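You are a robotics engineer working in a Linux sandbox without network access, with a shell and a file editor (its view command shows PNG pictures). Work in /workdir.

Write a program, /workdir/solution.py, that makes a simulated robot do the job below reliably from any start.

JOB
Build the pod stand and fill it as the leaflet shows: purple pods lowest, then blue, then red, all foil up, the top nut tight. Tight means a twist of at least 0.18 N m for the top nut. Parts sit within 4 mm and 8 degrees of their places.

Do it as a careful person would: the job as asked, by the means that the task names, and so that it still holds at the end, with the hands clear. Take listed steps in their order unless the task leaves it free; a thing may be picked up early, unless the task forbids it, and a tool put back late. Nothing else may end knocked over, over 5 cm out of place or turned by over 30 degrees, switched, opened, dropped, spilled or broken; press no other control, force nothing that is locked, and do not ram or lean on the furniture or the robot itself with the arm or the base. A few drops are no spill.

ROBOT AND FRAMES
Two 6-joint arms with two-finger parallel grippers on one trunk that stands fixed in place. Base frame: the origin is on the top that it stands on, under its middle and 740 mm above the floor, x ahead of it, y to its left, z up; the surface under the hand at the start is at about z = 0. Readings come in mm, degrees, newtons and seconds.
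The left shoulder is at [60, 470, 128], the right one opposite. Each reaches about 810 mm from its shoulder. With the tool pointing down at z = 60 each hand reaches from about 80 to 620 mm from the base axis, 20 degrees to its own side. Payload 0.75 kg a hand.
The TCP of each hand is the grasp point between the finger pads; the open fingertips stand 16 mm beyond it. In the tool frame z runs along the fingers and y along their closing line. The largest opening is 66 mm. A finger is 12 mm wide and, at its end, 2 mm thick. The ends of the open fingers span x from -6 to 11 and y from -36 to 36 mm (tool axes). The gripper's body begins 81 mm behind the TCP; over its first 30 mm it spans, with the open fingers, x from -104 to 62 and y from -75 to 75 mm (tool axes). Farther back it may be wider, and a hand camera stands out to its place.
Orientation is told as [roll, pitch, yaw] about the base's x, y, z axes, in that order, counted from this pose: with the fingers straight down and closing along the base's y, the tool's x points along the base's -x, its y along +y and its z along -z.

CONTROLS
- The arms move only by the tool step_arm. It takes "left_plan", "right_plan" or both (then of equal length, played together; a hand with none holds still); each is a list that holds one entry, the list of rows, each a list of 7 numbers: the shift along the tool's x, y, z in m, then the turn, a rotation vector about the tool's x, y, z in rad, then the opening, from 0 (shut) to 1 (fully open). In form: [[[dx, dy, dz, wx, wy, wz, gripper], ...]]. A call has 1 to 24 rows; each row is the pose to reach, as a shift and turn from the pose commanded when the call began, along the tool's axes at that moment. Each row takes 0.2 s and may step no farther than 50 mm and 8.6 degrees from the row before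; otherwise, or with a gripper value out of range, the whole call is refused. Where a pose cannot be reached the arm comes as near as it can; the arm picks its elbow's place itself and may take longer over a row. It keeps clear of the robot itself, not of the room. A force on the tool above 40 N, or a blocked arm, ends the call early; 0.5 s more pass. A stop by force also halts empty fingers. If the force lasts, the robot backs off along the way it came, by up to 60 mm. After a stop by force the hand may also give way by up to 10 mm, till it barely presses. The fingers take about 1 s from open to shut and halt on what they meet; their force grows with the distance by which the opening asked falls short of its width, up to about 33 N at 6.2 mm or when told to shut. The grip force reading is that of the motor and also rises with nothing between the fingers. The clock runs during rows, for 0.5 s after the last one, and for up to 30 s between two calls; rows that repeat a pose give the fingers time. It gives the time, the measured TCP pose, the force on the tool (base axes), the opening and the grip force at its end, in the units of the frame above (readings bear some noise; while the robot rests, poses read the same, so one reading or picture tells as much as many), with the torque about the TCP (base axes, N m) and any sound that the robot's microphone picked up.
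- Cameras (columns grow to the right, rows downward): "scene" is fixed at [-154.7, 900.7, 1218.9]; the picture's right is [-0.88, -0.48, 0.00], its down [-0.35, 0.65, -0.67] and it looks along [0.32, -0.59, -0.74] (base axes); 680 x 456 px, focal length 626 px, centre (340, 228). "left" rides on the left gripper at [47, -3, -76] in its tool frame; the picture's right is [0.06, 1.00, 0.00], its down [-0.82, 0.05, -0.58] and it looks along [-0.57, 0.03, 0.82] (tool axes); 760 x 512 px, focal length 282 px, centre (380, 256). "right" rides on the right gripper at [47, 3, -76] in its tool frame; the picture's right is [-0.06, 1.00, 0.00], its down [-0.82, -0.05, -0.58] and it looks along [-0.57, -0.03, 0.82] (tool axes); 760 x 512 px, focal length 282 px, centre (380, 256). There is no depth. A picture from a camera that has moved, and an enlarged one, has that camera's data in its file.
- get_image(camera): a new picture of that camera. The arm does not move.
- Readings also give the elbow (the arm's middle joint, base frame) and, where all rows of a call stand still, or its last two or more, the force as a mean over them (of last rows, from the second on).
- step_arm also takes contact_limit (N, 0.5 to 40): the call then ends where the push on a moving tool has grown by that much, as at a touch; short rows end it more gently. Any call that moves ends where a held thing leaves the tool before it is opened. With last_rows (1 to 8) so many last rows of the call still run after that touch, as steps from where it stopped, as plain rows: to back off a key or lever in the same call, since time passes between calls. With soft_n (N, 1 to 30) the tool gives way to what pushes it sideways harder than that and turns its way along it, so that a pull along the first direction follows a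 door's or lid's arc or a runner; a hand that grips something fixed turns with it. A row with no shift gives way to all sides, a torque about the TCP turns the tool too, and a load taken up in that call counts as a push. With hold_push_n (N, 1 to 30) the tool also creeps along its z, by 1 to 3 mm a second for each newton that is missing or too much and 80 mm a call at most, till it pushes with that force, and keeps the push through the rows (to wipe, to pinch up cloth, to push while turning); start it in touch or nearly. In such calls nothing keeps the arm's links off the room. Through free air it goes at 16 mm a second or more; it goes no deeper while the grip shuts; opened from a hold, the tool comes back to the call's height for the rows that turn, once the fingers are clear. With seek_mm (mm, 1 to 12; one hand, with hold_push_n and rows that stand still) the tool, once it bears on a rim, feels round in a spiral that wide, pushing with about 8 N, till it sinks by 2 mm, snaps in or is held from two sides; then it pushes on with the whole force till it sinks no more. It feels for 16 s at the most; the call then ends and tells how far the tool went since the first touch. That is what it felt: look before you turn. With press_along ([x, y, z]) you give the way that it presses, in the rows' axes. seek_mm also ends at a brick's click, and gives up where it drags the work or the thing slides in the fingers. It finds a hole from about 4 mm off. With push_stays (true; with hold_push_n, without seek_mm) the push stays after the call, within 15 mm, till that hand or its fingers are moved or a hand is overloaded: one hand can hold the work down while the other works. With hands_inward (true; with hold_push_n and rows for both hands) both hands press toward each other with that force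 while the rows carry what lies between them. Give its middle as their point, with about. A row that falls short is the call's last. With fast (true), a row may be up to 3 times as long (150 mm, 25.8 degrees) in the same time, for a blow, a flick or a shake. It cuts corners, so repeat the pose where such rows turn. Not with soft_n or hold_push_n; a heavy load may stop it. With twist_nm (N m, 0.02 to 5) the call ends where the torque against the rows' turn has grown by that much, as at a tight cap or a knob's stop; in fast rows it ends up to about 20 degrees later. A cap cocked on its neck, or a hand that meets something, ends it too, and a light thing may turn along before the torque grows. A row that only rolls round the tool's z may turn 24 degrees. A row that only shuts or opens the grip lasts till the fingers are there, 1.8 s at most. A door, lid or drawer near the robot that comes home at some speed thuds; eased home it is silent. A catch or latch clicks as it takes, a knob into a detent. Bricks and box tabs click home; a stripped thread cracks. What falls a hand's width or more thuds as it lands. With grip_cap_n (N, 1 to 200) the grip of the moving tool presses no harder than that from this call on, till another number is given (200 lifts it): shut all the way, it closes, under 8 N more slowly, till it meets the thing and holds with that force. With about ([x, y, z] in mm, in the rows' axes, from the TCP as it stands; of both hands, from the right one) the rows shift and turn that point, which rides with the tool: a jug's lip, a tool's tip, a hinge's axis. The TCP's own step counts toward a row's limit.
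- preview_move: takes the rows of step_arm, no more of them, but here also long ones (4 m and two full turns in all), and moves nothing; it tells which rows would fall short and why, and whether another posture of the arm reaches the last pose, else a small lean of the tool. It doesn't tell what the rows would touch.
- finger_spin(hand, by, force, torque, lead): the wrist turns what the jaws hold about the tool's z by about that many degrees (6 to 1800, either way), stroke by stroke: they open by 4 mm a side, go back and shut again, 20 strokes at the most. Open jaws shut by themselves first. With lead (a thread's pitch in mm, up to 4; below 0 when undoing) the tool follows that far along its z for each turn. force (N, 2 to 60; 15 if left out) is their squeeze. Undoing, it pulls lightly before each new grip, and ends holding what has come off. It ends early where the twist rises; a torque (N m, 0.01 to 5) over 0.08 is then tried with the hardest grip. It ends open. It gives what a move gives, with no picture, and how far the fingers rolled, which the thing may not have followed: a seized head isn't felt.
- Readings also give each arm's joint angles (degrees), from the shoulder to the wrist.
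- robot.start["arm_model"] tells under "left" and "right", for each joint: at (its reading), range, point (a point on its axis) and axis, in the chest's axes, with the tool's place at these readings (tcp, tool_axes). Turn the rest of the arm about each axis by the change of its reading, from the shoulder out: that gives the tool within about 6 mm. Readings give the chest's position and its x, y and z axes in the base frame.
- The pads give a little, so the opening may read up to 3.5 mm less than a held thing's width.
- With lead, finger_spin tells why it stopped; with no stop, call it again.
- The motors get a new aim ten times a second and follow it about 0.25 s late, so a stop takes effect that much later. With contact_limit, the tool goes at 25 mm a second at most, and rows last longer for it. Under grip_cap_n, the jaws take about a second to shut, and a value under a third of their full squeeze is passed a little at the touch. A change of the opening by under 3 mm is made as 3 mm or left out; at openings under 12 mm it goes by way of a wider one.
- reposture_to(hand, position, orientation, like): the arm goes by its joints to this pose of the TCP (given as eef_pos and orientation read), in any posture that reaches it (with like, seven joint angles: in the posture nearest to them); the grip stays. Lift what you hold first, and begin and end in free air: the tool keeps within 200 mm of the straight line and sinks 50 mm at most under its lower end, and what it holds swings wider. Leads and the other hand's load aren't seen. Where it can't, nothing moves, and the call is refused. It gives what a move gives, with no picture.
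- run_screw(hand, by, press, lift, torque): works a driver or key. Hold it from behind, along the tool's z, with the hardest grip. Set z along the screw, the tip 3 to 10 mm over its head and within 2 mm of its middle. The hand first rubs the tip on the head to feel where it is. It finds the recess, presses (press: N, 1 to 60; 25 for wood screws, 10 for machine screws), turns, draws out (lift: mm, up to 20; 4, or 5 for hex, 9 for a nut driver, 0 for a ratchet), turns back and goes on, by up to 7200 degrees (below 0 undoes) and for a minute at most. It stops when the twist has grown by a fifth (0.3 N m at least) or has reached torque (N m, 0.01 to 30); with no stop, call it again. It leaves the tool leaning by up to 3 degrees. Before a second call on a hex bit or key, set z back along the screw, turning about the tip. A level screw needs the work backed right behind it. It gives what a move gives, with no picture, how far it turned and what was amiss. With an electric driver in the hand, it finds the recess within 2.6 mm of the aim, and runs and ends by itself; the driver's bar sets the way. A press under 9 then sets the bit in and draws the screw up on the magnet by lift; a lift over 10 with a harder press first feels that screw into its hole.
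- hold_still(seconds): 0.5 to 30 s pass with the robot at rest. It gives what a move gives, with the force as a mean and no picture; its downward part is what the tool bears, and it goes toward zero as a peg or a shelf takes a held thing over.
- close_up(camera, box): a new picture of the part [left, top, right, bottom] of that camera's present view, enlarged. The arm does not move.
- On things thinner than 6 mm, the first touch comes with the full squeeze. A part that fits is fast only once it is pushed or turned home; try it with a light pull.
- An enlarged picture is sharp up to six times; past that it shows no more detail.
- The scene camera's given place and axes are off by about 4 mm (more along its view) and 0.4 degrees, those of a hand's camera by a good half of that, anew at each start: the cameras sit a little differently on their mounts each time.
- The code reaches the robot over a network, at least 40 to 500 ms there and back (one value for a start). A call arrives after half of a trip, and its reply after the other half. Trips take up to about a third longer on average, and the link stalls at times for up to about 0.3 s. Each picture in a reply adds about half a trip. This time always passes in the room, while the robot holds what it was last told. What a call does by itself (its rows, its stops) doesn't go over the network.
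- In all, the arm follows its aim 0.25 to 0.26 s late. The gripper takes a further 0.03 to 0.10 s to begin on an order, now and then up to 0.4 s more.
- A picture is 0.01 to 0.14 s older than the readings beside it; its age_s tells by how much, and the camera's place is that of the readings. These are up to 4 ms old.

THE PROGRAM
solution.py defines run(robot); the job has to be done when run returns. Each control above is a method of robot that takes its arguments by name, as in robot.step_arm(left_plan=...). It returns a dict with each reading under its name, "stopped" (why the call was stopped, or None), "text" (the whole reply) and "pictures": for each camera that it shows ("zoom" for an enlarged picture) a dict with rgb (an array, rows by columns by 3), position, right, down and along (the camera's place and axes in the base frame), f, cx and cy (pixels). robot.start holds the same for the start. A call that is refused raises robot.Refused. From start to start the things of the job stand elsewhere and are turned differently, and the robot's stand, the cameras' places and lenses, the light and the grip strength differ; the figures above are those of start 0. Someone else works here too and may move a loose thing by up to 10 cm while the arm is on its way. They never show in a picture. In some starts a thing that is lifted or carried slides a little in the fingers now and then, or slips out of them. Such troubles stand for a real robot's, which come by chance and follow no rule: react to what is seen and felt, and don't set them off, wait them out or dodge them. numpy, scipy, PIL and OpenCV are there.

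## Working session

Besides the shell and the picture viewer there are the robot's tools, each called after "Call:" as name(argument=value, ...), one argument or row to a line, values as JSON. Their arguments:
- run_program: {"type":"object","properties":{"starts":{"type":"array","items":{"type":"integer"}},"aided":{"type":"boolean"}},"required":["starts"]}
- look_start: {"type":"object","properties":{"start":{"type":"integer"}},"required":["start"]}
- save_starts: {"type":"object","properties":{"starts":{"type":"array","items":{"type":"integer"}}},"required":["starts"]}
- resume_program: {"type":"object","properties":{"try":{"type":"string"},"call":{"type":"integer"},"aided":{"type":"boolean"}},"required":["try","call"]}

Start 0 reads:
time_s: 0.0
left_eef_pos: [342.1, 81.3, 210.3]
left_orientation: [1.1, 0.9, -0.5]
left_force: [0.7, 0.3, 1.1]
left_moment: [-0.01, -0.01, 0.0]
left_grip_width: 66.0
left_grasp_force: 0.1
left_joint angles: [54.0, 26.6, 0.0, 55.7, 0.1, 99.2, 53.4]
left_elbow: [170.0, 318.0, 370.1]
right_eef_pos: [305.7, -175.3, 242.7]
right_orientation: [-0.9, 0.8, 0.3]
right_force: [0.5, 0.0, 0.3]
right_moment: [-0.05, -0.02, -0.01]
right_grip_width: 66.0
right_grasp_force: 0.0
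right_joint angles: [50.2, 5.6, 0.0, 80.2, 0.0, 95.3, 49.8]
right_elbow: [117.1, -401.9, 420.9]
chest position: [-0.2, -0.0, 128.1]
chest axes: [[1.0, -0.0004, 0.0], [0.0004, 1.0, 0.0], [0.0, 0.0, 1.0]]
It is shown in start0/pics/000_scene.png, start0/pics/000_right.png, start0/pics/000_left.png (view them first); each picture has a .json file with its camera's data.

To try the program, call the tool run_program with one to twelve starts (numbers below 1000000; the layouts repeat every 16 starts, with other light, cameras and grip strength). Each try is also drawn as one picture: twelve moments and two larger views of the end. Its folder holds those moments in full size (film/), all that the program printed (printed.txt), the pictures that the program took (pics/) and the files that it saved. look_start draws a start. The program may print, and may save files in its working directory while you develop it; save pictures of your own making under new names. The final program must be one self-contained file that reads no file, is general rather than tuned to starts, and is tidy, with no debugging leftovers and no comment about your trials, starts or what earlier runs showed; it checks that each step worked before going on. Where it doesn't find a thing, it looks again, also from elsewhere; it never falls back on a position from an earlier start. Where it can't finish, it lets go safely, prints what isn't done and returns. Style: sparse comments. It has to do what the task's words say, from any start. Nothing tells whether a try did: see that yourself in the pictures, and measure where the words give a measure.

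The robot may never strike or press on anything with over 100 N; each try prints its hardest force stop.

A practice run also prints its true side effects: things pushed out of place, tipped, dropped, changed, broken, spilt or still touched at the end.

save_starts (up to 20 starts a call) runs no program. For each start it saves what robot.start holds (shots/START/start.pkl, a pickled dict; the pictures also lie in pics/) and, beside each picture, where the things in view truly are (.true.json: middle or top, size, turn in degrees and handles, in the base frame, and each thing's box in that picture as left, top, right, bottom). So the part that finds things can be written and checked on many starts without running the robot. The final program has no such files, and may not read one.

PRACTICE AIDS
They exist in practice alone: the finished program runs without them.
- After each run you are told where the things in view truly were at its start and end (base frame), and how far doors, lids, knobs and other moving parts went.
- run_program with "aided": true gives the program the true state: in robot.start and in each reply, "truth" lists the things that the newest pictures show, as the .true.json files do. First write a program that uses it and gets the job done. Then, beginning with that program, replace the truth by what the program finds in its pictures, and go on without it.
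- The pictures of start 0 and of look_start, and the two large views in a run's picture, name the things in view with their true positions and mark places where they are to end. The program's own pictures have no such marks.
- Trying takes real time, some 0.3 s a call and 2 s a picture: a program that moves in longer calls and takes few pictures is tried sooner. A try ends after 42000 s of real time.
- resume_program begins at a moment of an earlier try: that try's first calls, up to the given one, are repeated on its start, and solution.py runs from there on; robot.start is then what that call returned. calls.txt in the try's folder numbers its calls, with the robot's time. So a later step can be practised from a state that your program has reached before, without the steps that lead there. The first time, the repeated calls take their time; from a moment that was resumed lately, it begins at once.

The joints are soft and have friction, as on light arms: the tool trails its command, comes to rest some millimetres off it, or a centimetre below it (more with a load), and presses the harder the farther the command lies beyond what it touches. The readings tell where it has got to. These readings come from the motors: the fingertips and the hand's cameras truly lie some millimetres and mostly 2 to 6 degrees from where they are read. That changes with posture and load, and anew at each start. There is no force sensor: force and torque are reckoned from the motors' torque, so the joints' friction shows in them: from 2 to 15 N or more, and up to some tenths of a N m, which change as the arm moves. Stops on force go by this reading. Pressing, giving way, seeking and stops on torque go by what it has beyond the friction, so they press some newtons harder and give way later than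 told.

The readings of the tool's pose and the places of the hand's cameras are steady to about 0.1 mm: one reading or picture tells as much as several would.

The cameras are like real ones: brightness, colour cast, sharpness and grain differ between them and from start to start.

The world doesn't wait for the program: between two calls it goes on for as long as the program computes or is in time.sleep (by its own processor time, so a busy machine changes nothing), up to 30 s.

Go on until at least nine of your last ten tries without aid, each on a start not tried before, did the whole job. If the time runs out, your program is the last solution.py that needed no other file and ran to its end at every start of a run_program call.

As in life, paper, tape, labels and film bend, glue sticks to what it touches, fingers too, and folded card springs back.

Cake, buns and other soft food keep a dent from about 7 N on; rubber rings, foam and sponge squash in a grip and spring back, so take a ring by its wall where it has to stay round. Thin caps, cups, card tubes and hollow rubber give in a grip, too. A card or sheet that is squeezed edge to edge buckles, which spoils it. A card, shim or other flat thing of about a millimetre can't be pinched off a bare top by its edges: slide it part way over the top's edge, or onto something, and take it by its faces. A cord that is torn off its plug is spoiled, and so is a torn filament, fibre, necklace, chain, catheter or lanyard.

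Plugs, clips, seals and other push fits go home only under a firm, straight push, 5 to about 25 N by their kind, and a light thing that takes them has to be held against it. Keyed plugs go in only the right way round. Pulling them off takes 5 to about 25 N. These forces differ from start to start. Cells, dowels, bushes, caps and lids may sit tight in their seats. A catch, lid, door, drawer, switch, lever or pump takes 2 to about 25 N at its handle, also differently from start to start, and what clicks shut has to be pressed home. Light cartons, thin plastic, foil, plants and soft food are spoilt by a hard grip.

```bash
cd /workdir; ls -laR . | head -50; cat start0/pics/*.json; nproc; free -g; python3 -c "import cv2, scipy, numpy; print(cv2.__version__, scipy.__version__, numpy.__version__)"
```

```text
.:
total 16
drwxr-xr-x  4 agent agent 4096 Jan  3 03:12 .
drwxr-xr-x 22 root  root  4096 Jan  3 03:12 ..
drwxr-xr-x  2 agent agent 4096 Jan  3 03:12 pics
drwxr-xr-x  3 agent agent 4096 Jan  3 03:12 start0

./pics:
total 8
drwxr-xr-x 2 agent agent 4096 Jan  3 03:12 .
drwxr-xr-x 4 agent agent 4096 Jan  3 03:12 ..

./start0:
total 12
drwxr-xr-x 3 agent agent 4096 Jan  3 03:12 .
drwxr-xr-x 4 agent agent 4096 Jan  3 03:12 ..
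drwxr-xr-x 2 agent agent 4096 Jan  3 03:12 pics

./start0/pics:
total 1404
drwxr-xr-x 2 agent agent   4096 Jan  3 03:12 .
drwxr-xr-x 3 agent agent   4096 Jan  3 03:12 ..
-rw-r--r-- 1 agent agent    194 Jan  1  1970 000_left.json
-rw-r--r-- 1 agent agent 503015 Jan  1  1970 000_left.png
-rw-r--r-- 1 agent agent    197 Jan  1  1970 000_right.json
-rw-r--r-- 1 agent agent 478004 Jan  1  1970 000_right.png
-rw-r--r-- 1 agent agent    196 Jan  1  1970 000_scene.json
-rw-r--r-- 1 agent agent 431370 Jan  1  1970 000_scene.png
{"position": [297.2, 78.0, 286.7], "right": [-0.0497, 0.9985, 0.0196], "down": [0.8256, 0.0301, 0.5636], "along": [0.5621, 0.0443, -0.8259], "f": 282.3, "cx": 380.0, "cy": 256.0, "age_s": 0.094}{"position": [259.9, -172.2, 317.8], "right": [0.0542, 0.9984, -0.0164], "down": [0.8241, -0.0355, 0.5653], "along": [0.5639, -0.044, -0.8247], "f": 282.3, "cx": 380.0, "cy": 256.0, "age_s": 0.101}{"position": [-154.7, 900.7, 1218.9], "right": [-0.8777, -0.4793, 0.0], "down": [-0.3539, 0.648, -0.6745], "along": [0.3233, -0.592, -0.7383], "f": 626.4, "cx": 340.0, "cy": 228.0, "age_s": 0.076}2
               total        used        free      shared  buff/cache   available
Mem:               3           0           3           0           0           3
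Swap:              0           0           0
4.12.0 1.16.1 2.3.5
```

View /workdir/start0/pics/000_scene.png

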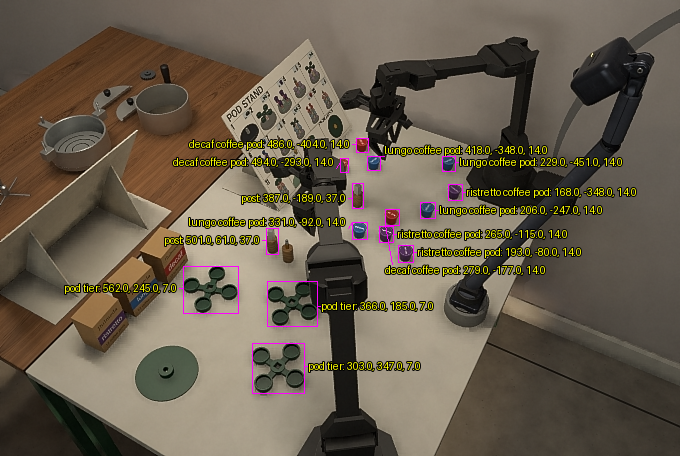

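View /workdir/start0/pics/000_right.png

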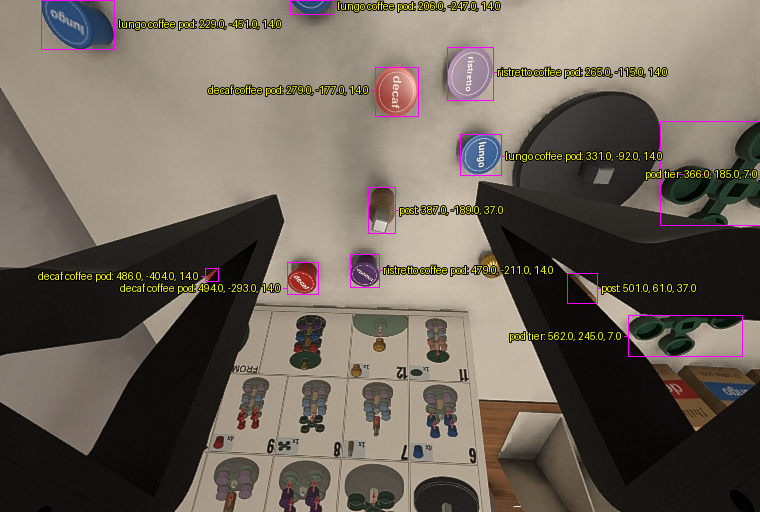

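View /workdir/start0/pics/000_left.png

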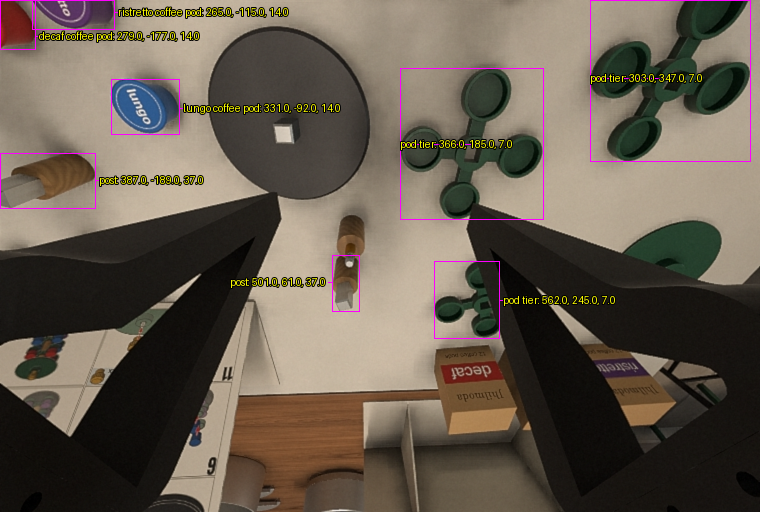

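Call:
save_starts(
  starts=[0,1,2,3,4,5,6,7,8,9,10,11,12,13,14,15],
)

```text
shots/0: start.pkl, pics/000_scene.true.json, pics/000_right.true.json, pics/000_left.true.json
shots/1: start.pkl, pics/000_scene.true.json, pics/000_right.true.json, pics/000_left.true.json
shots/2: start.pkl, pics/000_scene.true.json, pics/000_right.true.json, pics/000_left.true.json
shots/3: start.pkl, pics/000_scene.true.json, pics/000_right.true.json, pics/000_left.true.json
shots/4: start.pkl, pics/000_scene.true.json, pics/000_right.true.json, pics/000_left.true.json
shots/5: start.pkl, pics/000_scene.true.json, pics/000_right.true.json, pics/000_left.true.json
shots/6: start.pkl, pics/000_scene.true.json, pics/000_right.true.json, pics/000_left.true.json
shots/7: start.pkl, pics/000_scene.true.json, pics/000_right.true.json, pics/000_left.true.json
shots/8: start.pkl, pics/000_scene.true.json, pics/000_right.true.json, pics/000_left.true.json
shots/9: start.pkl, pics/000_scene.true.json, pics/000_right.true.json, pics/000_left.true.json
shots/10: start.pkl, pics/000_scene.true.json, pics/000_right.true.json, pics/000_left.true.json
shots/11: start.pkl, pics/000_scene.true.json, pics/000_right.true.json, pics/000_left.true.json
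shots/12: start.pkl, pics/000_scene.true.json, pics/000_right.true.json, pics/000_left.true.json
shots/13: start.pkl, pics/000_scene.true.json, pics/000_right.true.json, pics/000_left.true.json
shots/14: start.pkl, pics/000_scene.true.json, pics/000_right.true.json, pics/000_left.true.json
shots/15: start.pkl, pics/000_scene.true.json, pics/000_right.true.json, pics/000_left.true.json
```

```bash
cd /workdir; ls -R shots/0; cat shots/0/pics/000_scene.true.json; echo; cat shots/0/pics/000_left.true.json; echo; python3 -c "
import pickle
d=pickle.load(open('shots/0/start.pkl','rb'))
for k,v in d.items():
    if k=='pictures':
        for c,p in v.items(): print(c,{a:(b if a!='rgb' else b.shape) for a,b in p.items()})
    else: print(k,repr(v))
"; pip list 2>/dev/null
```

```text
shots/0:
pics
start.pkl

shots/0/pics:
000_left.json
000_left.png
000_left.true.json
000_right.json
000_right.png
000_right.true.json
000_scene.json
000_scene.png
000_scene.true.json
{"time_s": 0.0, "things": [{"name": "pod tier", "centre": [366.0, 185.0, 7.0], "size": [136.0, 136.0, 14.0], "yaw": -3.0, "tilt": 0, "foot_top_z": [0.0, 14.0], "box": [267, 281, 317, 326]}, {"name": "ristretto coffee pod", "centre": [265.0, -115.0, 14.0], "size": [38.0, 38.0, 27.0], "yaw": 4.0, "tilt": 0, "foot_top_z": [0.0, 27.0], "box": [379, 226, 393, 242]}, {"name": "ristretto coffee pod", "centre": [193.0, -80.0, 14.0], "size": [38.0, 38.0, 27.0], "yaw": 123.0, "tilt": 0, "foot_top_z": [0.0, 27.0], "box": [398, 245, 413, 262]}, {"name": "ristretto coffee pod", "centre": [479.0, -211.0, 14.0], "size": [38.0, 38.0, 27.0], "yaw": -130.0, "tilt": 0, "foot_top_z": [0.0, 27.0]}, {"name": "ristretto coffee pod", "centre": [168.0, -348.0, 14.0], "size": [38.0, 38.0, 27.0], "yaw": 158.0, "tilt": 0, "foot_top_z": [0.0, 27.0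], "box": [448, 184, 462, 200]}, {"name": "post", "centre": [387.0, -189.0, 37.0], "size": [28.0, 28.0, 74.0], "yaw": 75.0, "tilt": 0, "foot_top_z": [0.0, 74.0], "box": [352, 183, 363, 208]}, {"name": "pod tier", "centre": [303.0, 347.0, 7.0], "size": [136.0, 136.0, 14.0], "yaw": -97.0, "tilt": 0, "foot_top_z": [0.0, 14.0], "box": [252, 343, 304, 393]}, {"name": "lungo coffee pod", "centre": [331.0, -92.0, 14.0], "size": [38.0, 38.0, 27.0], "yaw": 9.0, "tilt": 0, "foot_top_z": [0.0, 27.0], "box": [352, 222, 367, 239]}, {"name": "lungo coffee pod", "centre": [418.0, -348.0, 14.0], "size": [38.0, 38.0, 27.0], "yaw": -103.0, "tilt": 0, "foot_top_z": [0.0, 27.0], "box": [367, 156, 380, 170]}, {"name": "lungo coffee pod", "centre": [206.0, -247.0, 14.0], "size": [38.0, 38.0, 27.0], "yaw": 91.0, "tilt": 0, "foot_top_z": [0.0, 27.0], "box": [420, 202, 435, 218]}, {"name": "lungo coffee pod", "centre": [229.0, -451.0, 14.0], "size": [38.0, 38.0, 27.0], "yaw": -118.0, "tilt": 0, "foot_top_z": [0.0, 27.0], "box": [442, 156, 455, 171]}, {"name": "post", "centre": [501.0, 61.0, 37.0], "size": [28.0, 28.0, 74.0], "yaw": 17.0, "tilt": 0, "foot_top_z": [0.0, 74.0], "box": [266, 228, 278, 254]}, {"name": "pod tier", "centre": [562.0, 245.0, 7.0], "size": [136.0, 136.0, 14.0], "yaw": -73.0, "tilt": 0, "foot_top_z": [0.0, 14.0], "box": [183, 266, 238, 313]}, {"name": "decaf coffee pod", "centre": [494.0, -293.0, 14.0], "size": [38.0, 38.0, 27.0], "yaw": 30.0, "tilt": 0, "foot_top_z": [0.0, 27.0], "box": [340, 158, 348, 172]}, {"name": "decaf coffee pod", "centre": [486.0, -404.0, 14.0], "size": [38.0, 38.0, 27.0], "yaw": 140.0, "tilt": 0, "foot_top_z": [0.0, 27.0], "box": [356, 138, 368, 152]}, {"name": "decaf coffee pod", "centre": [279.0, -177.0, 14.0], "size": [38.0, 38.0, 27.0], "yaw":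 -3.0, "tilt": 0, "foot_top_z": [0.0, 27.0], "box": [385, 209, 399, 225]}]}
{"time_s": 0.0, "things": [{"name": "pod tier", "centre": [366.0, 185.0, 7.0], "size": [136.0, 136.0, 14.0], "yaw": -3.0, "tilt": 0, "foot_top_z": [0.0, 14.0], "box": [400, 68, 543, 219]}, {"name": "ristretto coffee pod", "centre": [265.0, -115.0, 14.0], "size": [38.0, 38.0, 27.0], "yaw": 4.0, "tilt": 0, "foot_top_z": [0.0, 27.0], "box": [32, 0, 114, 29]}, {"name": "ristretto coffee pod", "centre": [193.0, -80.0, 14.0], "size": [38.0, 38.0, 27.0], "yaw": 123.0, "tilt": 0, "foot_top_z": [0.0, 27.0]}, {"name": "ristretto coffee pod", "centre": [479.0, -211.0, 14.0], "size": [38.0, 38.0, 27.0], "yaw": -130.0, "tilt": 0, "foot_top_z": [0.0, 27.0]}, {"name": "ristretto coffee pod", "centre": [168.0, -348.0, 14.0], "size": [38.0, 38.0, 27.0], "yaw": 158.0, "tilt": 0, "foot_top_z": [0.0, 27.0]}, {"name": "post", "centre": [387.0, -189.0, 37.0], "size": [28.0, 28.0, 74.0], "yaw": 75.0, "tilt": 0, "foot_top_z": [0.0, 74.0], "box": [0, 153, 95, 208]}, {"name": "pod tier", "centre": [303.0, 347.0, 7.0], "size": [136.0, 136.0, 14.0], "yaw": -97.0, "tilt": 0, "foot_top_z": [0.0, 14.0], "box": [590, 0, 750, 161]}, {"name": "lungo coffee pod", "centre": [331.0, -92.0, 14.0], "size": [38.0, 38.0, 27.0], "yaw": 9.0, "tilt": 0, "foot_top_z": [0.0, 27.0], "box": [111, 79, 179, 134]}, {"name": "lungo coffee pod", "centre": [418.0, -348.0, 14.0], "size": [38.0, 38.0, 27.0], "yaw": -103.0, "tilt": 0, "foot_top_z": [0.0, 27.0]}, {"name": "lungo coffee pod", "centre": [206.0, -247.0, 14.0], "size": [38.0, 38.0, 27.0], "yaw": 91.0, "tilt": 0, "foot_top_z": [0.0, 27.0]}, {"name": "lungo coffee pod", "centre": [229.0, -451.0, 14.0], "size": [38.0, 38.0, 27.0], "yaw": -118.0, "tilt": 0, "foot_top_z": [0.0, 27.0]}, {"name":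 "post", "centre": [501.0, 61.0, 37.0], "size": [28.0, 28.0, 74.0], "yaw": 17.0, "tilt": 0, "foot_top_z": [0.0, 74.0], "box": [332, 255, 359, 311]}, {"name": "pod tier", "centre": [562.0, 245.0, 7.0], "size": [136.0, 136.0, 14.0], "yaw": -73.0, "tilt": 0, "foot_top_z": [0.0, 14.0], "box": [434, 261, 499, 338]}, {"name": "decaf coffee pod", "centre": [494.0, -293.0, 14.0], "size": [38.0, 38.0, 27.0], "yaw": 30.0, "tilt": 0, "foot_top_z": [0.0, 27.0]}, {"name": "decaf coffee pod", "centre": [486.0, -404.0, 14.0], "size": [38.0, 38.0, 27.0], "yaw": 140.0, "tilt": 0, "foot_top_z": [0.0, 27.0]}, {"name": "decaf coffee pod", "centre": [279.0, -177.0, 14.0], "size": [38.0, 38.0, 27.0], "yaw": -3.0, "tilt": 0, "foot_top_z": [0.0, 27.0], "box": [0, 0, 35, 49]}]}
stopped None
text 'time_s: 0.0\nleft_eef_pos: [342.1, 81.3, 210.3]\nleft_orientation: [1.1, 0.9, -0.5]\nleft_force: [0.7, 0.3, 1.1]\nleft_moment: [-0.01, -0.01, 0.0]\nleft_grip_width: 66.0\nleft_grasp_force: 0.1\nleft_joint angles: [54.0, 26.6, 0.0, 55.7, 0.1, 99.2, 53.4]\nleft_elbow: [170.0, 318.0, 370.1]\nright_eef_pos: [305.7, -175.3, 242.7]\nright_orientation: [-0.9, 0.8, 0.3]\nright_force: [0.5, 0.0, 0.3]\nright_moment: [-0.05, -0.02, -0.01]\nright_grip_width: 66.0\nright_grasp_force: 0.0\nright_joint angles: [50.2, 5.6, 0.0, 80.2, 0.0, 95.3, 49.8]\nright_elbow: [117.1, -401.9, 420.9]\nchest position: [-0.2, -0.0, 128.1]\nchest axes: [[1.0, -0.0004, 0.0], [0.0004, 1.0, 0.0], [0.0, 0.0, 1.0]]'
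time_s 0.0
left_eef_pos [342.1, 81.3, 210.3]
left_orientation [1.1, 0.9, -0.5]
left_force [0.7, 0.3, 1.1]
left_moment [-0.01, -0.01, 0.0]
left_grip_width 66.0
left_grasp_force 0.1
left_joint angles [54.0, 26.6, 0.0, 55.7, 0.1, 99.2, 53.4]
left_elbow [170.0, 318.0, 370.1]
right_eef_pos [305.7, -175.3, 242.7]
right_orientation [-0.9, 0.8, 0.3]
right_force [0.5, 0.0, 0.3]
right_moment [-0.05, -0.02, -0.01]
right_grip_width 66.0
right_grasp_force 0.0
right_joint angles [50.2, 5.6, 0.0, 80.2, 0.0, 95.3, 49.8]
right_elbow [117.1, -401.9, 420.9]
chest position [-0.2, -0.0, 128.1]
chest axes [[1.0, -0.0004, 0.0], [0.0004, 1.0, 0.0], [0.0, 0.0, 1.0]]
scene {'position': array([-154.7,  900.7, 1218.9]), 'right': array([-0.8777, -0.4793,  0.    ]), 'down': array([-0.3539,  0.648 , -0.6745]), 'along': array([ 0.3233, -0.592 , -0.7383]), 'f': 626.4, 'cx': 340.0, 'cy': 228.0, 'age_s': 0.076, 'rgb': (456, 680, 3)}
right {'position': array([ 259.9, -172.2,  317.8]), 'right': array([ 0.0542,  0.9984, -0.0164]), 'down': array([ 0.8241, -0.0355,  0.5653]), 'along': array([ 0.5639, -0.044 , -0.8247]), 'f': 282.3, 'cx': 380.0, 'cy': 256.0, 'age_s': 0.101, 'rgb': (512, 760, 3)}
left {'position': array([297.2,  78. , 286.7]), 'right': array([-0.0497,  0.9985,  0.0196]), 'down': array([0.8256, 0.0301, 0.5636]), 'along': array([ 0.5621,  0.0443, -0.8259]), 'f': 282.3, 'cx': 380.0, 'cy': 256.0, 'age_s': 0.094, 'rgb': (512, 760, 3)}
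arm_model {'left': {'at': [53.98, 26.61, 0.0, 55.65, 0.1, 99.16, 53.43], 'range': [[-175.0, 175.0], [-104.0, 70.0], [0.0, 0.0], [2.0, 178.0], [-175.0, 175.0], [-105.0, 126.0], [-175.0, 175.0]], 'point': [[60.0, 470.0, -48.0], [60.0, 470.0, 0.0], [60.0, 470.0, 0.0], [170.3, 318.3, 241.6], [286.9, 158.0, 268.5], [345.2, 77.9, 282.0], [343.5, 79.8, 177.3]], 'axis': [[0.0, 0.0, -1.0], [0.8088, 0.5881, 0.0], [0.0, 0.0, 0.0], [0.8088, 0.5881, 0.0], [-0.5828, 0.8014, -0.1347], [0.8089, 0.5879, -0.0018], [0.016, -0.019, 0.9997]], 'slides': [False, False, False, False, False, False, False], 'tcp': [342.0, 81.7, 82.3], 'tool_axes': [[-0.9998, 0.0088, 0.0154], [0.0091, 0.9998, 0.0189], [-0.0152, 0.019, -0.9997]]}, 'right': {'at': [50.17, 5.64, 0.0, 80.21, 0.05, 95.34, 49.78], 'range': [[-175.0, 175.0], [-104.0, 70.0], [0.0, 0.0], [2.0, 178.0], [-175.0, 175.0], [-105.0, 126.0], [-175.0, 175.0]], 'point': [[60.0, -470.0, -48.0], [60.0, -470.0, 0.0], [60.0, -470.0, 0.0], [116.9, -401.8, 292.7], [244.6, -248.7, 307.2], [308.5, -172.1, 314.4], [307.0, -173.7, 209.7]], 'axis': [[0.0, 0.0, 1.0], [-0.7679, 0.6405, 0.0], [0.0, 0.0, 0.0], [-0.7679, 0.6405, 0.0], [0.6389, 0.7659, 0.0723], [-0.768, 0.6405, 0.0009], [-0.014, -0.0155, -0.9998]], 'slides': [False, False, False, False, False, False, False], 'tcp': [305.8, -175.2, 114.7], 'tool_axes': [[-0.9999, -0.006, 0.0133], [-0.0062, 0.9999, -0.0154], [-0.0132, -0.0155, -0.9998]]}}
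```

Call:
look_start(
  start=1,
)

```text
time_s: 0.0
left_eef_pos: [338.6, 100.4, 236.9]
left_orientation: [1.0, 0.8, -0.3]
left_force: [0.4, 0.5, -0.3]
left_moment: [-0.01, 0.01, -0.01]
left_grip_width: 66.0
left_grasp_force: 0.1
left_joint angles: [53.0, 23.1, 0.0, 56.2, 0.0, 102.0, 52.6]
left_elbow: [163.9, 332.0, 381.1]
right_eef_pos: [373.0, -186.1, 211.7]
right_orientation: [-0.9, 0.9, 0.3]
right_force: [0.4, -0.5, -0.3]
right_moment: [0.01, -0.02, -0.01]
right_grip_width: 66.0
right_grasp_force: 0.0
right_joint angles: [42.2, 13.4, 0.0, 75.6, 0.0, 92.3, 41.9]
right_elbow: [153.9, -385.1, 406.1]
chest position: [0.2, -0.0, 127.9]
chest axes: [[1.0, -0.0004, 0.0], [0.0004, 1.0, 0.0], [0.0, 0.0, 1.0]]
pictures: runs/002_start1/pics/000_scene.png, runs/002_start1/pics/000_right.png, runs/002_start1/pics/000_left.png
```

```bash
cd /workdir; python3 -c "
import cv2, numpy as np
for g in range(4):
    ims=[cv2.imread(f'shots/{i}/pics/000_scene.png') for i in range(4*g,4*g+4)]
    cv2.imwrite(f'/tmp/sc{g}.png',np.vstack([np.hstack(ims[:2]),np.hstack(ims[2:])]))
"
```

```text
(no output)
```

View /tmp/sc0.png

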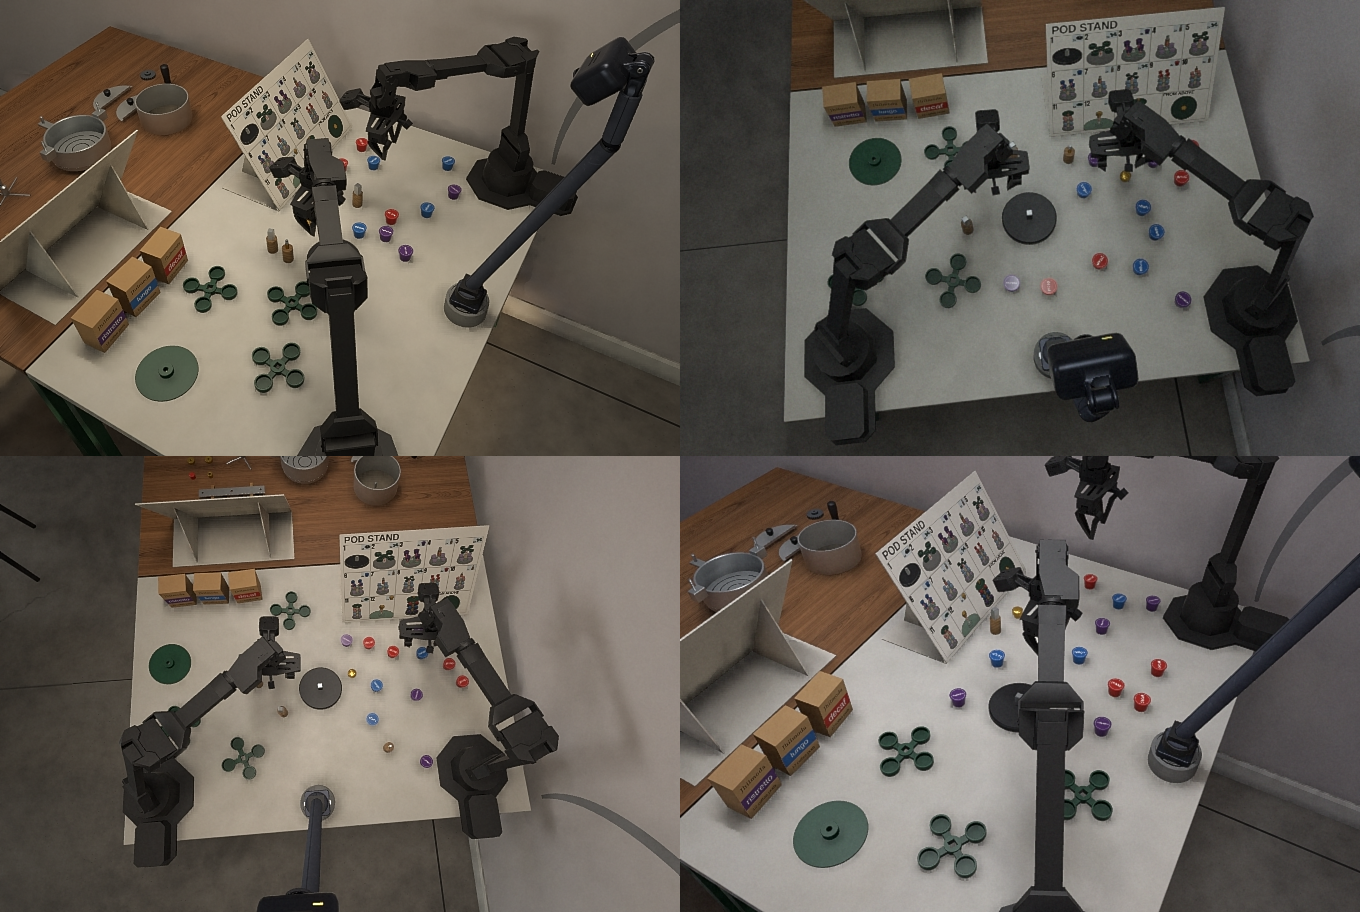

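View /tmp/sc1.png

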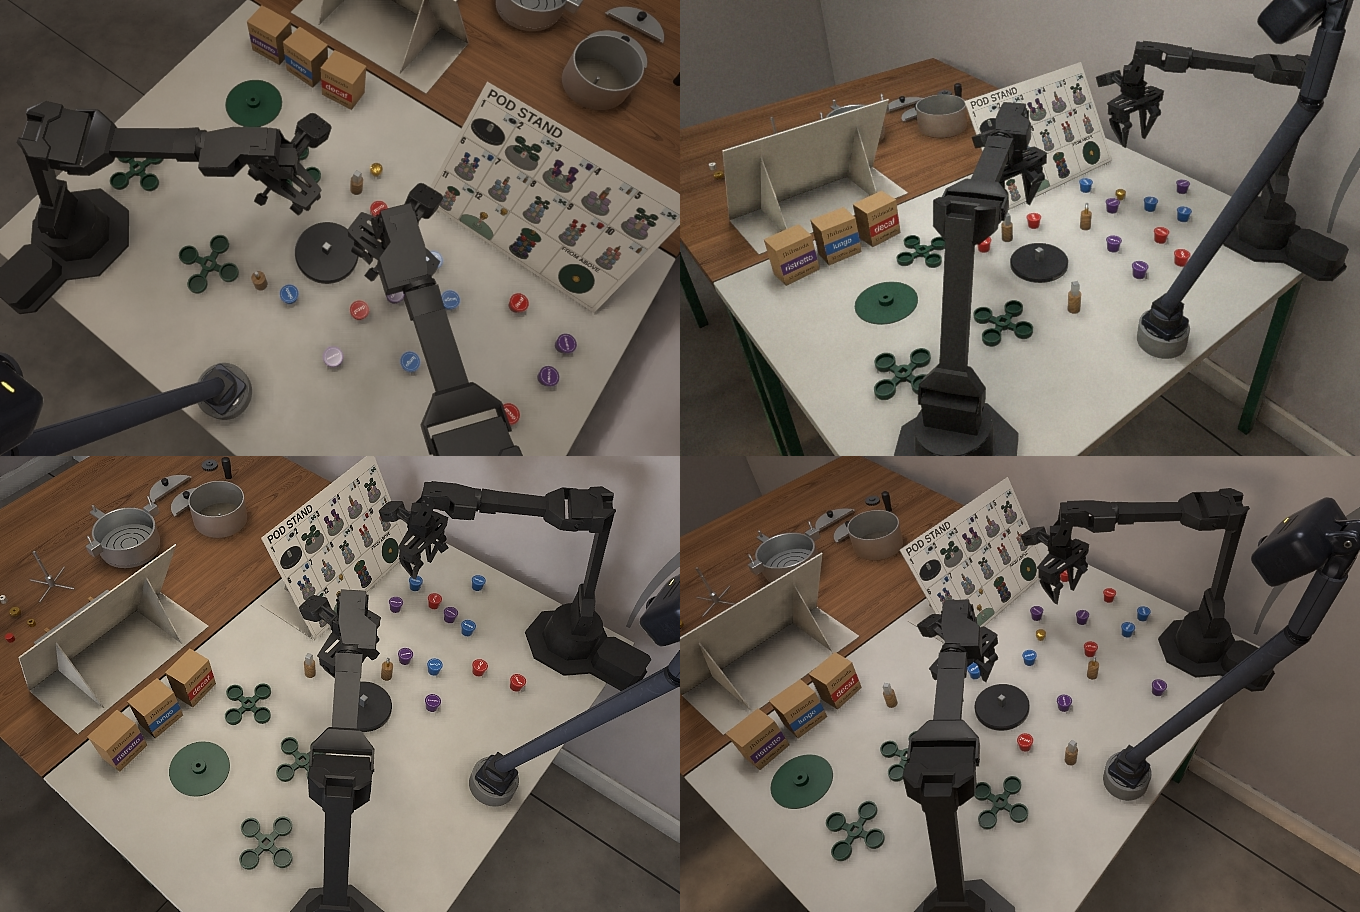

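```bash
cd /workdir; python3 -c "
import json,glob,pickle
for i in range(16):
    d={}
    for c in ['scene','left','right']:
        for t in json.load(open(f'shots/{i}/pics/000_{c}.true.json'))['things']:
            d[(t['name'],tuple(t['centre']))]=t
    s=pickle.load(open(f'shots/{i}/start.pkl','rb'))
    print(i,len(d),s['scene']['position'],s['scene']['f'],s['left']['f'],s['right']['f'],s['left']['rgb'].shape, s['left_eef_pos'],s['right_eef_pos'])
    by={}
    for (n,c),t in d.items(): by.setdefault(n.split()[0]+str(t['size']),[]).append((int(c[0]),int(c[1]),int(t['yaw'])) if 'coffee' not in n else (int(c[0]),int(c[1])))
    for n in sorted(by): print('    ',n,by[n])
" | head -150
```

```text
Traceback (most recent call last):
  File "<string>", line 9, in <module>
    print(i,len(d),s['scene']['position'],s['scene']['f'],s['left']['f'],s['right']['f'],s['left']['rgb'].shape, s['left_eef_pos'],s['right_eef_pos'])
                   ~^^^^^^^^^
KeyError: 'scene'
```

```bash
cd /workdir; cat > solution.py <<'EOF'
import json
def run(robot):
    s = robot.start
    print(list(s.keys()))
    print(json.dumps(s.get('truth'), default=str))
    print([m for m in dir(robot) if not m.startswith('_')])
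    r = robot.close_up(camera='scene', box=[330, 70, 500, 184])
    print(r['text'], list(r.keys()))
    r = robot.close_up(camera='scene', box=[335, 75, 445, 149])
    r = robot.close_up(camera='scene', box=[400, 70, 510, 144])
    r = robot.close_up(camera='scene', box=[335, 110, 445, 184])
    r = robot.close_up(camera='scene', box=[270, 190, 380, 264])
    r = robot.get_image(camera='left')
    print(r['text'], list(r.keys()))
EOF
```

```text
(no output)
```

Call:
run_program(
  starts=[2],
  aided=true,
)

```text
start 2: the program ran to its end; ended at 4 s after 6 calls; force stops 0; side effects: none; picture: runs/003_start2/film.png
truly, at the start (base frame, mm): pod tier middle [146.0, 218.0, 7.0], turned 111.0 degrees; ristretto coffee pod middle [92.0, -331.0, 14.0], turned 45.0 degrees; ristretto coffee pod middle [495.0, -125.0, 14.0], turned 56.0 degrees; ristretto coffee pod middle [509.0, -364.0, 14.0], turned 31.0 degrees; ristretto coffee pod middle [298.0, -328.0, 14.0], turned -21.0 degrees; post middle [276.0, 91.0, 37.0], turned 174.0 degrees; pod tier middle [258.0, 414.0, 7.0], turned -163.0 degrees; lungo coffee pod middle [433.0, -363.0, 14.0], turned -66.0 degrees; lungo coffee pod middle [231.0, -183.0, 14.0], turned 60.0 degrees; lungo coffee pod middle [337.0, -206.0, 14.0], turned -148.0 degrees; lungo coffee pod middle [486.0, -438.0, 14.0], turned 81.0 degrees; post middle [377.0, 165.0, 37.0], turned -133.0 degrees; pod tier middle [619.0, 53.0, 7.0], turned 83.0 degrees; decaf coffee pod middle [329.0, -478.0, 14.0], turned 112.0 degrees; decaf coffee pod middle [389.0, -445.0, 14.0], turned 87.0 degrees; decaf coffee pod middle [480.0, -196.0, 14.0], turned -84.0 degrees
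truly, at the end (base frame, mm): pod tier middle [146.0, 218.0, 7.0], turned 111.0 degrees; ristretto coffee pod middle [92.0, -331.0, 14.0], turned 45.0 degrees; ristretto coffee pod middle [495.0, -125.0, 14.0], turned 56.0 degrees; ristretto coffee pod middle [509.0, -364.0, 14.0], turned 31.0 degrees; ristretto coffee pod middle [298.0, -328.0, 14.0], turned -21.0 degrees; post middle [276.0, 91.0, 37.0], turned 174.0 degrees; pod tier middle [258.0, 414.0, 7.0], turned -163.0 degrees; lungo coffee pod middle [433.0, -363.0, 14.0], turned -66.0 degrees; lungo coffee pod middle [231.0, -183.0, 14.0], turned 60.0 degrees; lungo coffee pod middle [337.0, -206.0, 14.0], turned -148.0 degrees; lungo coffee pod middle [486.0, -438.0, 14.0], turned 81.0 degrees; post middle [377.0, 165.0, 37.0], turned -133.0 degrees; pod tier middle [619.0, 53.0, 7.0], turned 83.0 degrees; decaf coffee pod middle [329.0, -478.0, 14.0], turned 112.0 degrees; decaf coffee pod middle [389.0, -445.0, 14.0], turned 87.0 degrees; decaf coffee pod middle [480.0, -196.0, 14.0], turned -84.0 degrees
es', 'truth', 'pictures', 'arm_model']
[{"name": "pod tier", "centre": [146.0, 218.0, 7.0], "size": [136.0, 136.0, 14.0], "yaw": 111.0, "tilt": 0, "foot_top_z": [0.0, 14.0]}, {"name": "ristretto coffee pod", "centre": [92.0, -331.0, 14.0], "size": [38.0, 38.0, 27.0], "yaw": 45.0, "tilt": 0, "foot_top_z": [0.0, 27.0]}, {"name": "ristretto coffee pod", "centre": [495.0, -125.0, 14.0], "size": [38.0, 38.0, 27.0], "yaw": 56.0, "tilt": 0, "foot_top_z": [0.0, 27.0]}, {"name": "ristretto coffee pod", "centre": [509.0, -364.0, 14.0], "size": [38.0, 38.0, 27.0], "yaw": 31.0, "tilt": 0, "foot_top_z": [0.0, 27.0]}, {"name": "ristretto coffee pod", "centre": [298.0, -328.0, 14.0], "size": [38.0, 38.0, 27.0], "yaw":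 -21.0, "tilt": 0, "foot_top_z": [0.0, 27.0]}, {"name": "post", "centre": [276.0, 91.0, 37.0], "size": [28.0, 28.0, 74.0], "yaw": 174.0, "tilt": 0, "foot_top_z": [0.0, 74.0]}, {"name": "pod tier", "centre": [258.0, 414.0, 7.0], "size": [136.0, 136.0, 14.0], "yaw": -163.0, "tilt": 0, "foot_top_z": [0.0, 14.0]}, {"name": "lungo coffee pod", "centre": [433.0, -363.0, 14.0], "size": [38.0, 38.0, 27.0], "yaw": -66.0, "tilt": 0, "foot_top_z": [0.0, 27.0]}, {"name": "lungo coffee pod", "centre": [231.0, -183.0, 14.0], "size": [38.0, 38.0, 27.0], "yaw": 60.0, "tilt": 0, "foot_top_z": [0.0, 27.0]}, {"name": "lungo coffee pod", "centre": [337.0, -206.0, 14.0], "size": [38.0, 38.0, 27.0], "yaw": -148.0, "tilt": 0, "foot_top_z": [0.0, 27.0]}, {"name": "lungo coffee pod", "centre": [486.0, -438.0, 14.0], "size": [38.0, 38.0, 27.0], "yaw": 81.0, "tilt": 0, "foot_top_z": [0.0, 27.0]}, {"name": "post", "centre": [377.0, 165.0, 37.0], "size": [28.0, 28.0, 74.0], "yaw": -133.0, "tilt": 0, "foot_top_z": [0.0, 74.0]}, {"name": "pod tier", "centre": [619.0, 53.0, 7.0], "size": [136.0, 136.0, 14.0], "yaw": 83.0, "tilt": 0, "foot_top_z": [0.0, 14.0]}, {"name": "decaf coffee pod", "centre": [329.0, -478.0, 14.0], "size": [38.0, 38.0, 27.0], "yaw": 112.0, "tilt": 0, "foot_top_z": [0.0, 27.0]}, {"name": "decaf coffee pod", "centre": [389.0, -445.0, 14.0], "size": [38.0, 38.0, 27.0], "yaw": 87.0, "tilt": 0, "foot_top_z": [0.0, 27.0]}, {"name": "decaf coffee pod", "centre": [480.0, -196.0, 14.0], "size": [38.0, 38.0, 27.0], "yaw": -84.0, "tilt": 0, "foot_top_z": [0.0, 27.0]}]
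['Refused', 'start']
4.00 times; it has an f, cx and cy of its own ['stopped', 'text', '4.00 times; it has an f, cx and cy of its own', 'truth', 'pictures']
taken ['stopped', 'text', 'taken', 'truth', 'pictures']
```

```bash
cd /workdir; ls -R runs/003_start2; cat runs/003_start2/calls.txt; python3 -c "
import json,glob,pickle
for i in range(16):
    d={}
    for c in ['scene','left','right']:
        for t in json.load(open(f'shots/{i}/pics/000_{c}.true.json'))['things']:
            d[(t['name'],tuple(t['centre']))]=t
    s=pickle.load(open(f'shots/{i}/start.pkl','rb')); p=s['pictures']
    print(i,len(d),p['scene']['position'],p['scene']['f'],p['left']['f'],p['right']['f'],p['left']['rgb'].shape)
    by={}
    for (n,c),t in d.items(): by.setdefault(n.split()[-1] ,[]).append((int(c[0]),int(c[1]),int(t['yaw'])) if 'coffee' not in n else (int(c[0]),int(c[1])))
    print('    ',str(by).replace(' ',''))
" | head -150
```

```text
runs/003_start2:
calls.txt
film
film.png
pics
printed.txt
solution.py

runs/003_start2/film:
00_0s.png
01_0s.png
02_0s.png
03_0s.png
04_0s.png
05_0s.png
06_4s.png
07_4s.png
08_4s.png
09_4s.png
10_4s.png
11_4s.png

runs/003_start2/pics:
000_left.json
000_left.png
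000_right.json
000_right.png
000_scene.json
000_scene.png
001_zoom.json
001_zoom.png
002_zoom.json
002_zoom.png
003_zoom.json
003_zoom.png
004_zoom.json
004_zoom.png
005_zoom.json
005_zoom.png
006_left.json
006_left.png
1 0.2 s close_up
2 0.8 s close_up
3 1.5 s close_up
4 2.1 s close_up
5 2.8 s close_up
6 3.4 s get_image
0 16 [-154.7  900.7 1218.9] 626.4 282.3 282.3 (512, 760, 3)
     {'tier':[(366,185,-3),(303,347,-97),(562,245,-73)],'pod':[(265,-115),(193,-80),(479,-211),(168,-348),(331,-92),(418,-348),(206,-247),(229,-451),(494,-293),(486,-404),(279,-177)],'post':[(387,-189,75),(501,61,17)]}
1 16 [-215.7   94.6 1457.8] 626.4 282.3 282.3 (512, 760, 3)
     {'tier':[(206,219,-19),(238,450,95),(555,200,179)],'pod':[(180,81),(96,-313),(483,-165),(463,-314),(186,-228),(269,-282),(400,-124),(336,-262),(405,-372),(487,-415),(211,-134)],'post':[(519,42,119),(335,174,120)]}
2 16 [  55.8  -58.  1208.5] 389.9 282.3 282.3 (512, 760, 3)
     {'tier':[(146,218,111),(258,414,-163),(619,53,83)],'pod':[(92,-331),(495,-125),(509,-364),(298,-328),(433,-363),(231,-183),(337,-206),(486,-438),(329,-478),(389,-445),(480,-196)],'post':[(276,91,174),(377,165,-133)]}
3 16 [-44.3 748.2 962.2] 570.5 282.3 282.3 (512, 760, 3)
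     {'tier':[(130,160,72),(296,369,-119),(496,236,-95)],'pod':[(283,-308),(160,-7),(474,67),(201,-455),(282,-421),(291,-184),(459,-83),(427,-382),(109,-113),(111,-233),(176,-127)],'post':[(415,-259,103),(520,-181,-111)]}
4 16 [  22.5 -255.3 1143.8] 569.8 282.3 282.3 (512, 760, 3)
     {'tier':[(175,202,-167),(248,484,79),(457,205,-74)],'pod':[(473,-475),(176,-125),(396,-478),(352,-148),(460,-171),(410,-245),(223,22),(259,-250),(290,-453),(488,-359),(282,-111)],'post':[(420,-87,160),(506,61,3)]}
5 16 [-494.1  809.8  917.8] 626.4 282.3 282.3 (512, 760, 3)
     {'tier':[(246,213,-68),(265,443,14),(562,201,-92)],'pod':[(166,-127),(272,-157),(388,-280),(325,-498),(327,-362),(505,-302),(581,85),(240,-389),(478,79),(131,-236),(219,-271)],'post':[(473,10,164),(183,67,-27)]}
6 16 [-113.4  661.1 1258.7] 617.3 282.3 282.3 (512, 760, 3)
     {'tier':[(362,221,-11),(294,412,87),(562,190,87)],'pod':[(340,-343),(220,-86),(472,-281),(352,-158),(276,-177),(345,-487),(280,-334),(477,-378),(456,-34),(94,-265),(400,-356)],'post':[(510,24,100),(525,-151,21)]}
7 16 [-183.6  592.  1060.1] 528.4 282.3 282.3 (512, 760, 3)
     {'tier':[(182,219,6),(377,459,16),(425,264,-72)],'pod':[(477,-289),(228,-79),(366,-356),(71,-267),(241,-394),(240,-476),(470,-19),(388,-143),(513,-476),(358,-482),(279,-269)],'post':[(126,34,-93),(571,181,32)]}
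8 16 [-65.5 561.5 997. ] 525.5 282.3 282.3 (512, 760, 3)
     {'tier':[(223,211,70),(240,411,14),(510,191,172)],'pod':[(63,-220),(429,-304),(394,-108),(310,-136),(165,-190),(556,57),(441,-208),(441,-460),(185,-30),(521,-222),(280,-238)],'post':[(214,57,136),(585,-23,69)]}
9 16 [ 12.6 534.  944.7] 432.7 282.3 282.3 (512, 760, 3)
     {'tier':[(284,164,-24),(260,392,-55),(539,163,-3)],'pod':[(405,-138),(492,-236),(299,-521),(303,-432),(221,-471),(346,-204),(425,-241),(110,-136),(152,-75),(414,-338),(460,-435)],'post':[(478,-80,-112),(563,-59,56)]}
10 16 [-191.  -487.9 1053.4] 598.3 282.3 282.3 (512, 760, 3)
     {'tier':[(154,128,-85),(238,390,120),(472,244,-36)],'pod':[(138,-304),(285,-120),(238,-297),(359,-263),(486,-123),(350,-156),(217,-84),(286,-491),(584,21),(195,-190),(454,-282)],'post':[(599,97,72),(489,49,102)]}
11 16 [-370.9  580.5  829.2] 586.6 282.3 282.3 (512, 760, 3)
     {'tier':[(265,204,52),(272,462,122),(520,205,-88)],'pod':[(379,-335),(408,-93),(183,-263),(526,-121),(311,-215),(94,-96),(512,-415),(507,-196),(340,-102),(513,-308),(319,-474)],'post':[(258,-91,71),(451,-250,101)]}
12 16 [  22.8 -100.2 1139. ] 587.2 282.3 282.3 (512, 760, 3)
     {'tier':[(234,207,-9),(244,436,-149),(543,211,-66)],'pod':[(490,-13),(385,-447),(509,-130),(355,-252),(150,-321),(399,-320),(344,-171),(516,-406),(525,56),(267,-357),(162,-246)],'post':[(489,-203,22),(418,180,8)]}
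13 16 [-370.8  819.9  366.6] 578.0 282.3 282.3 (512, 760, 3)
     {'tier':[(242,228,148),(245,457,-141),(464,204,-8)],'pod':[(503,-33),(201,-28),(307,-337),(408,-253),(190,-366),(402,-468),(304,-156),(402,-346),(470,-467),(181,-261),(118,-99)],'post':[(379,356,-173),(203,55,-110)]}
14 16 [-229.6  888.9 1208.5] 626.4 282.3 282.3 (512, 760, 3)
     {'tier':[(126,259,174),(323,379,23),(545,153,137)],'pod':[(370,-121),(520,-212),(328,-364),(143,-347),(243,-335),(448,-109),(426,-480),(260,-231),(219,-116),(454,-289),(233,103)],'post':[(614,303,-12),(417,162,-95)]}
15 16 [-286.1  848.7 1145.7] 626.4 282.3 282.3 (512, 760, 3)
     {'tier':[(302,211,-84),(237,414,-111),(534,250,103)],'pod':[(200,30),(321,-321),(425,-121),(160,-59),(496,28),(505,-75),(126,-228),(567,9),(378,-395),(65,-326),(306,-183)],'post':[(433,129,-168),(558,75,118)]}
```

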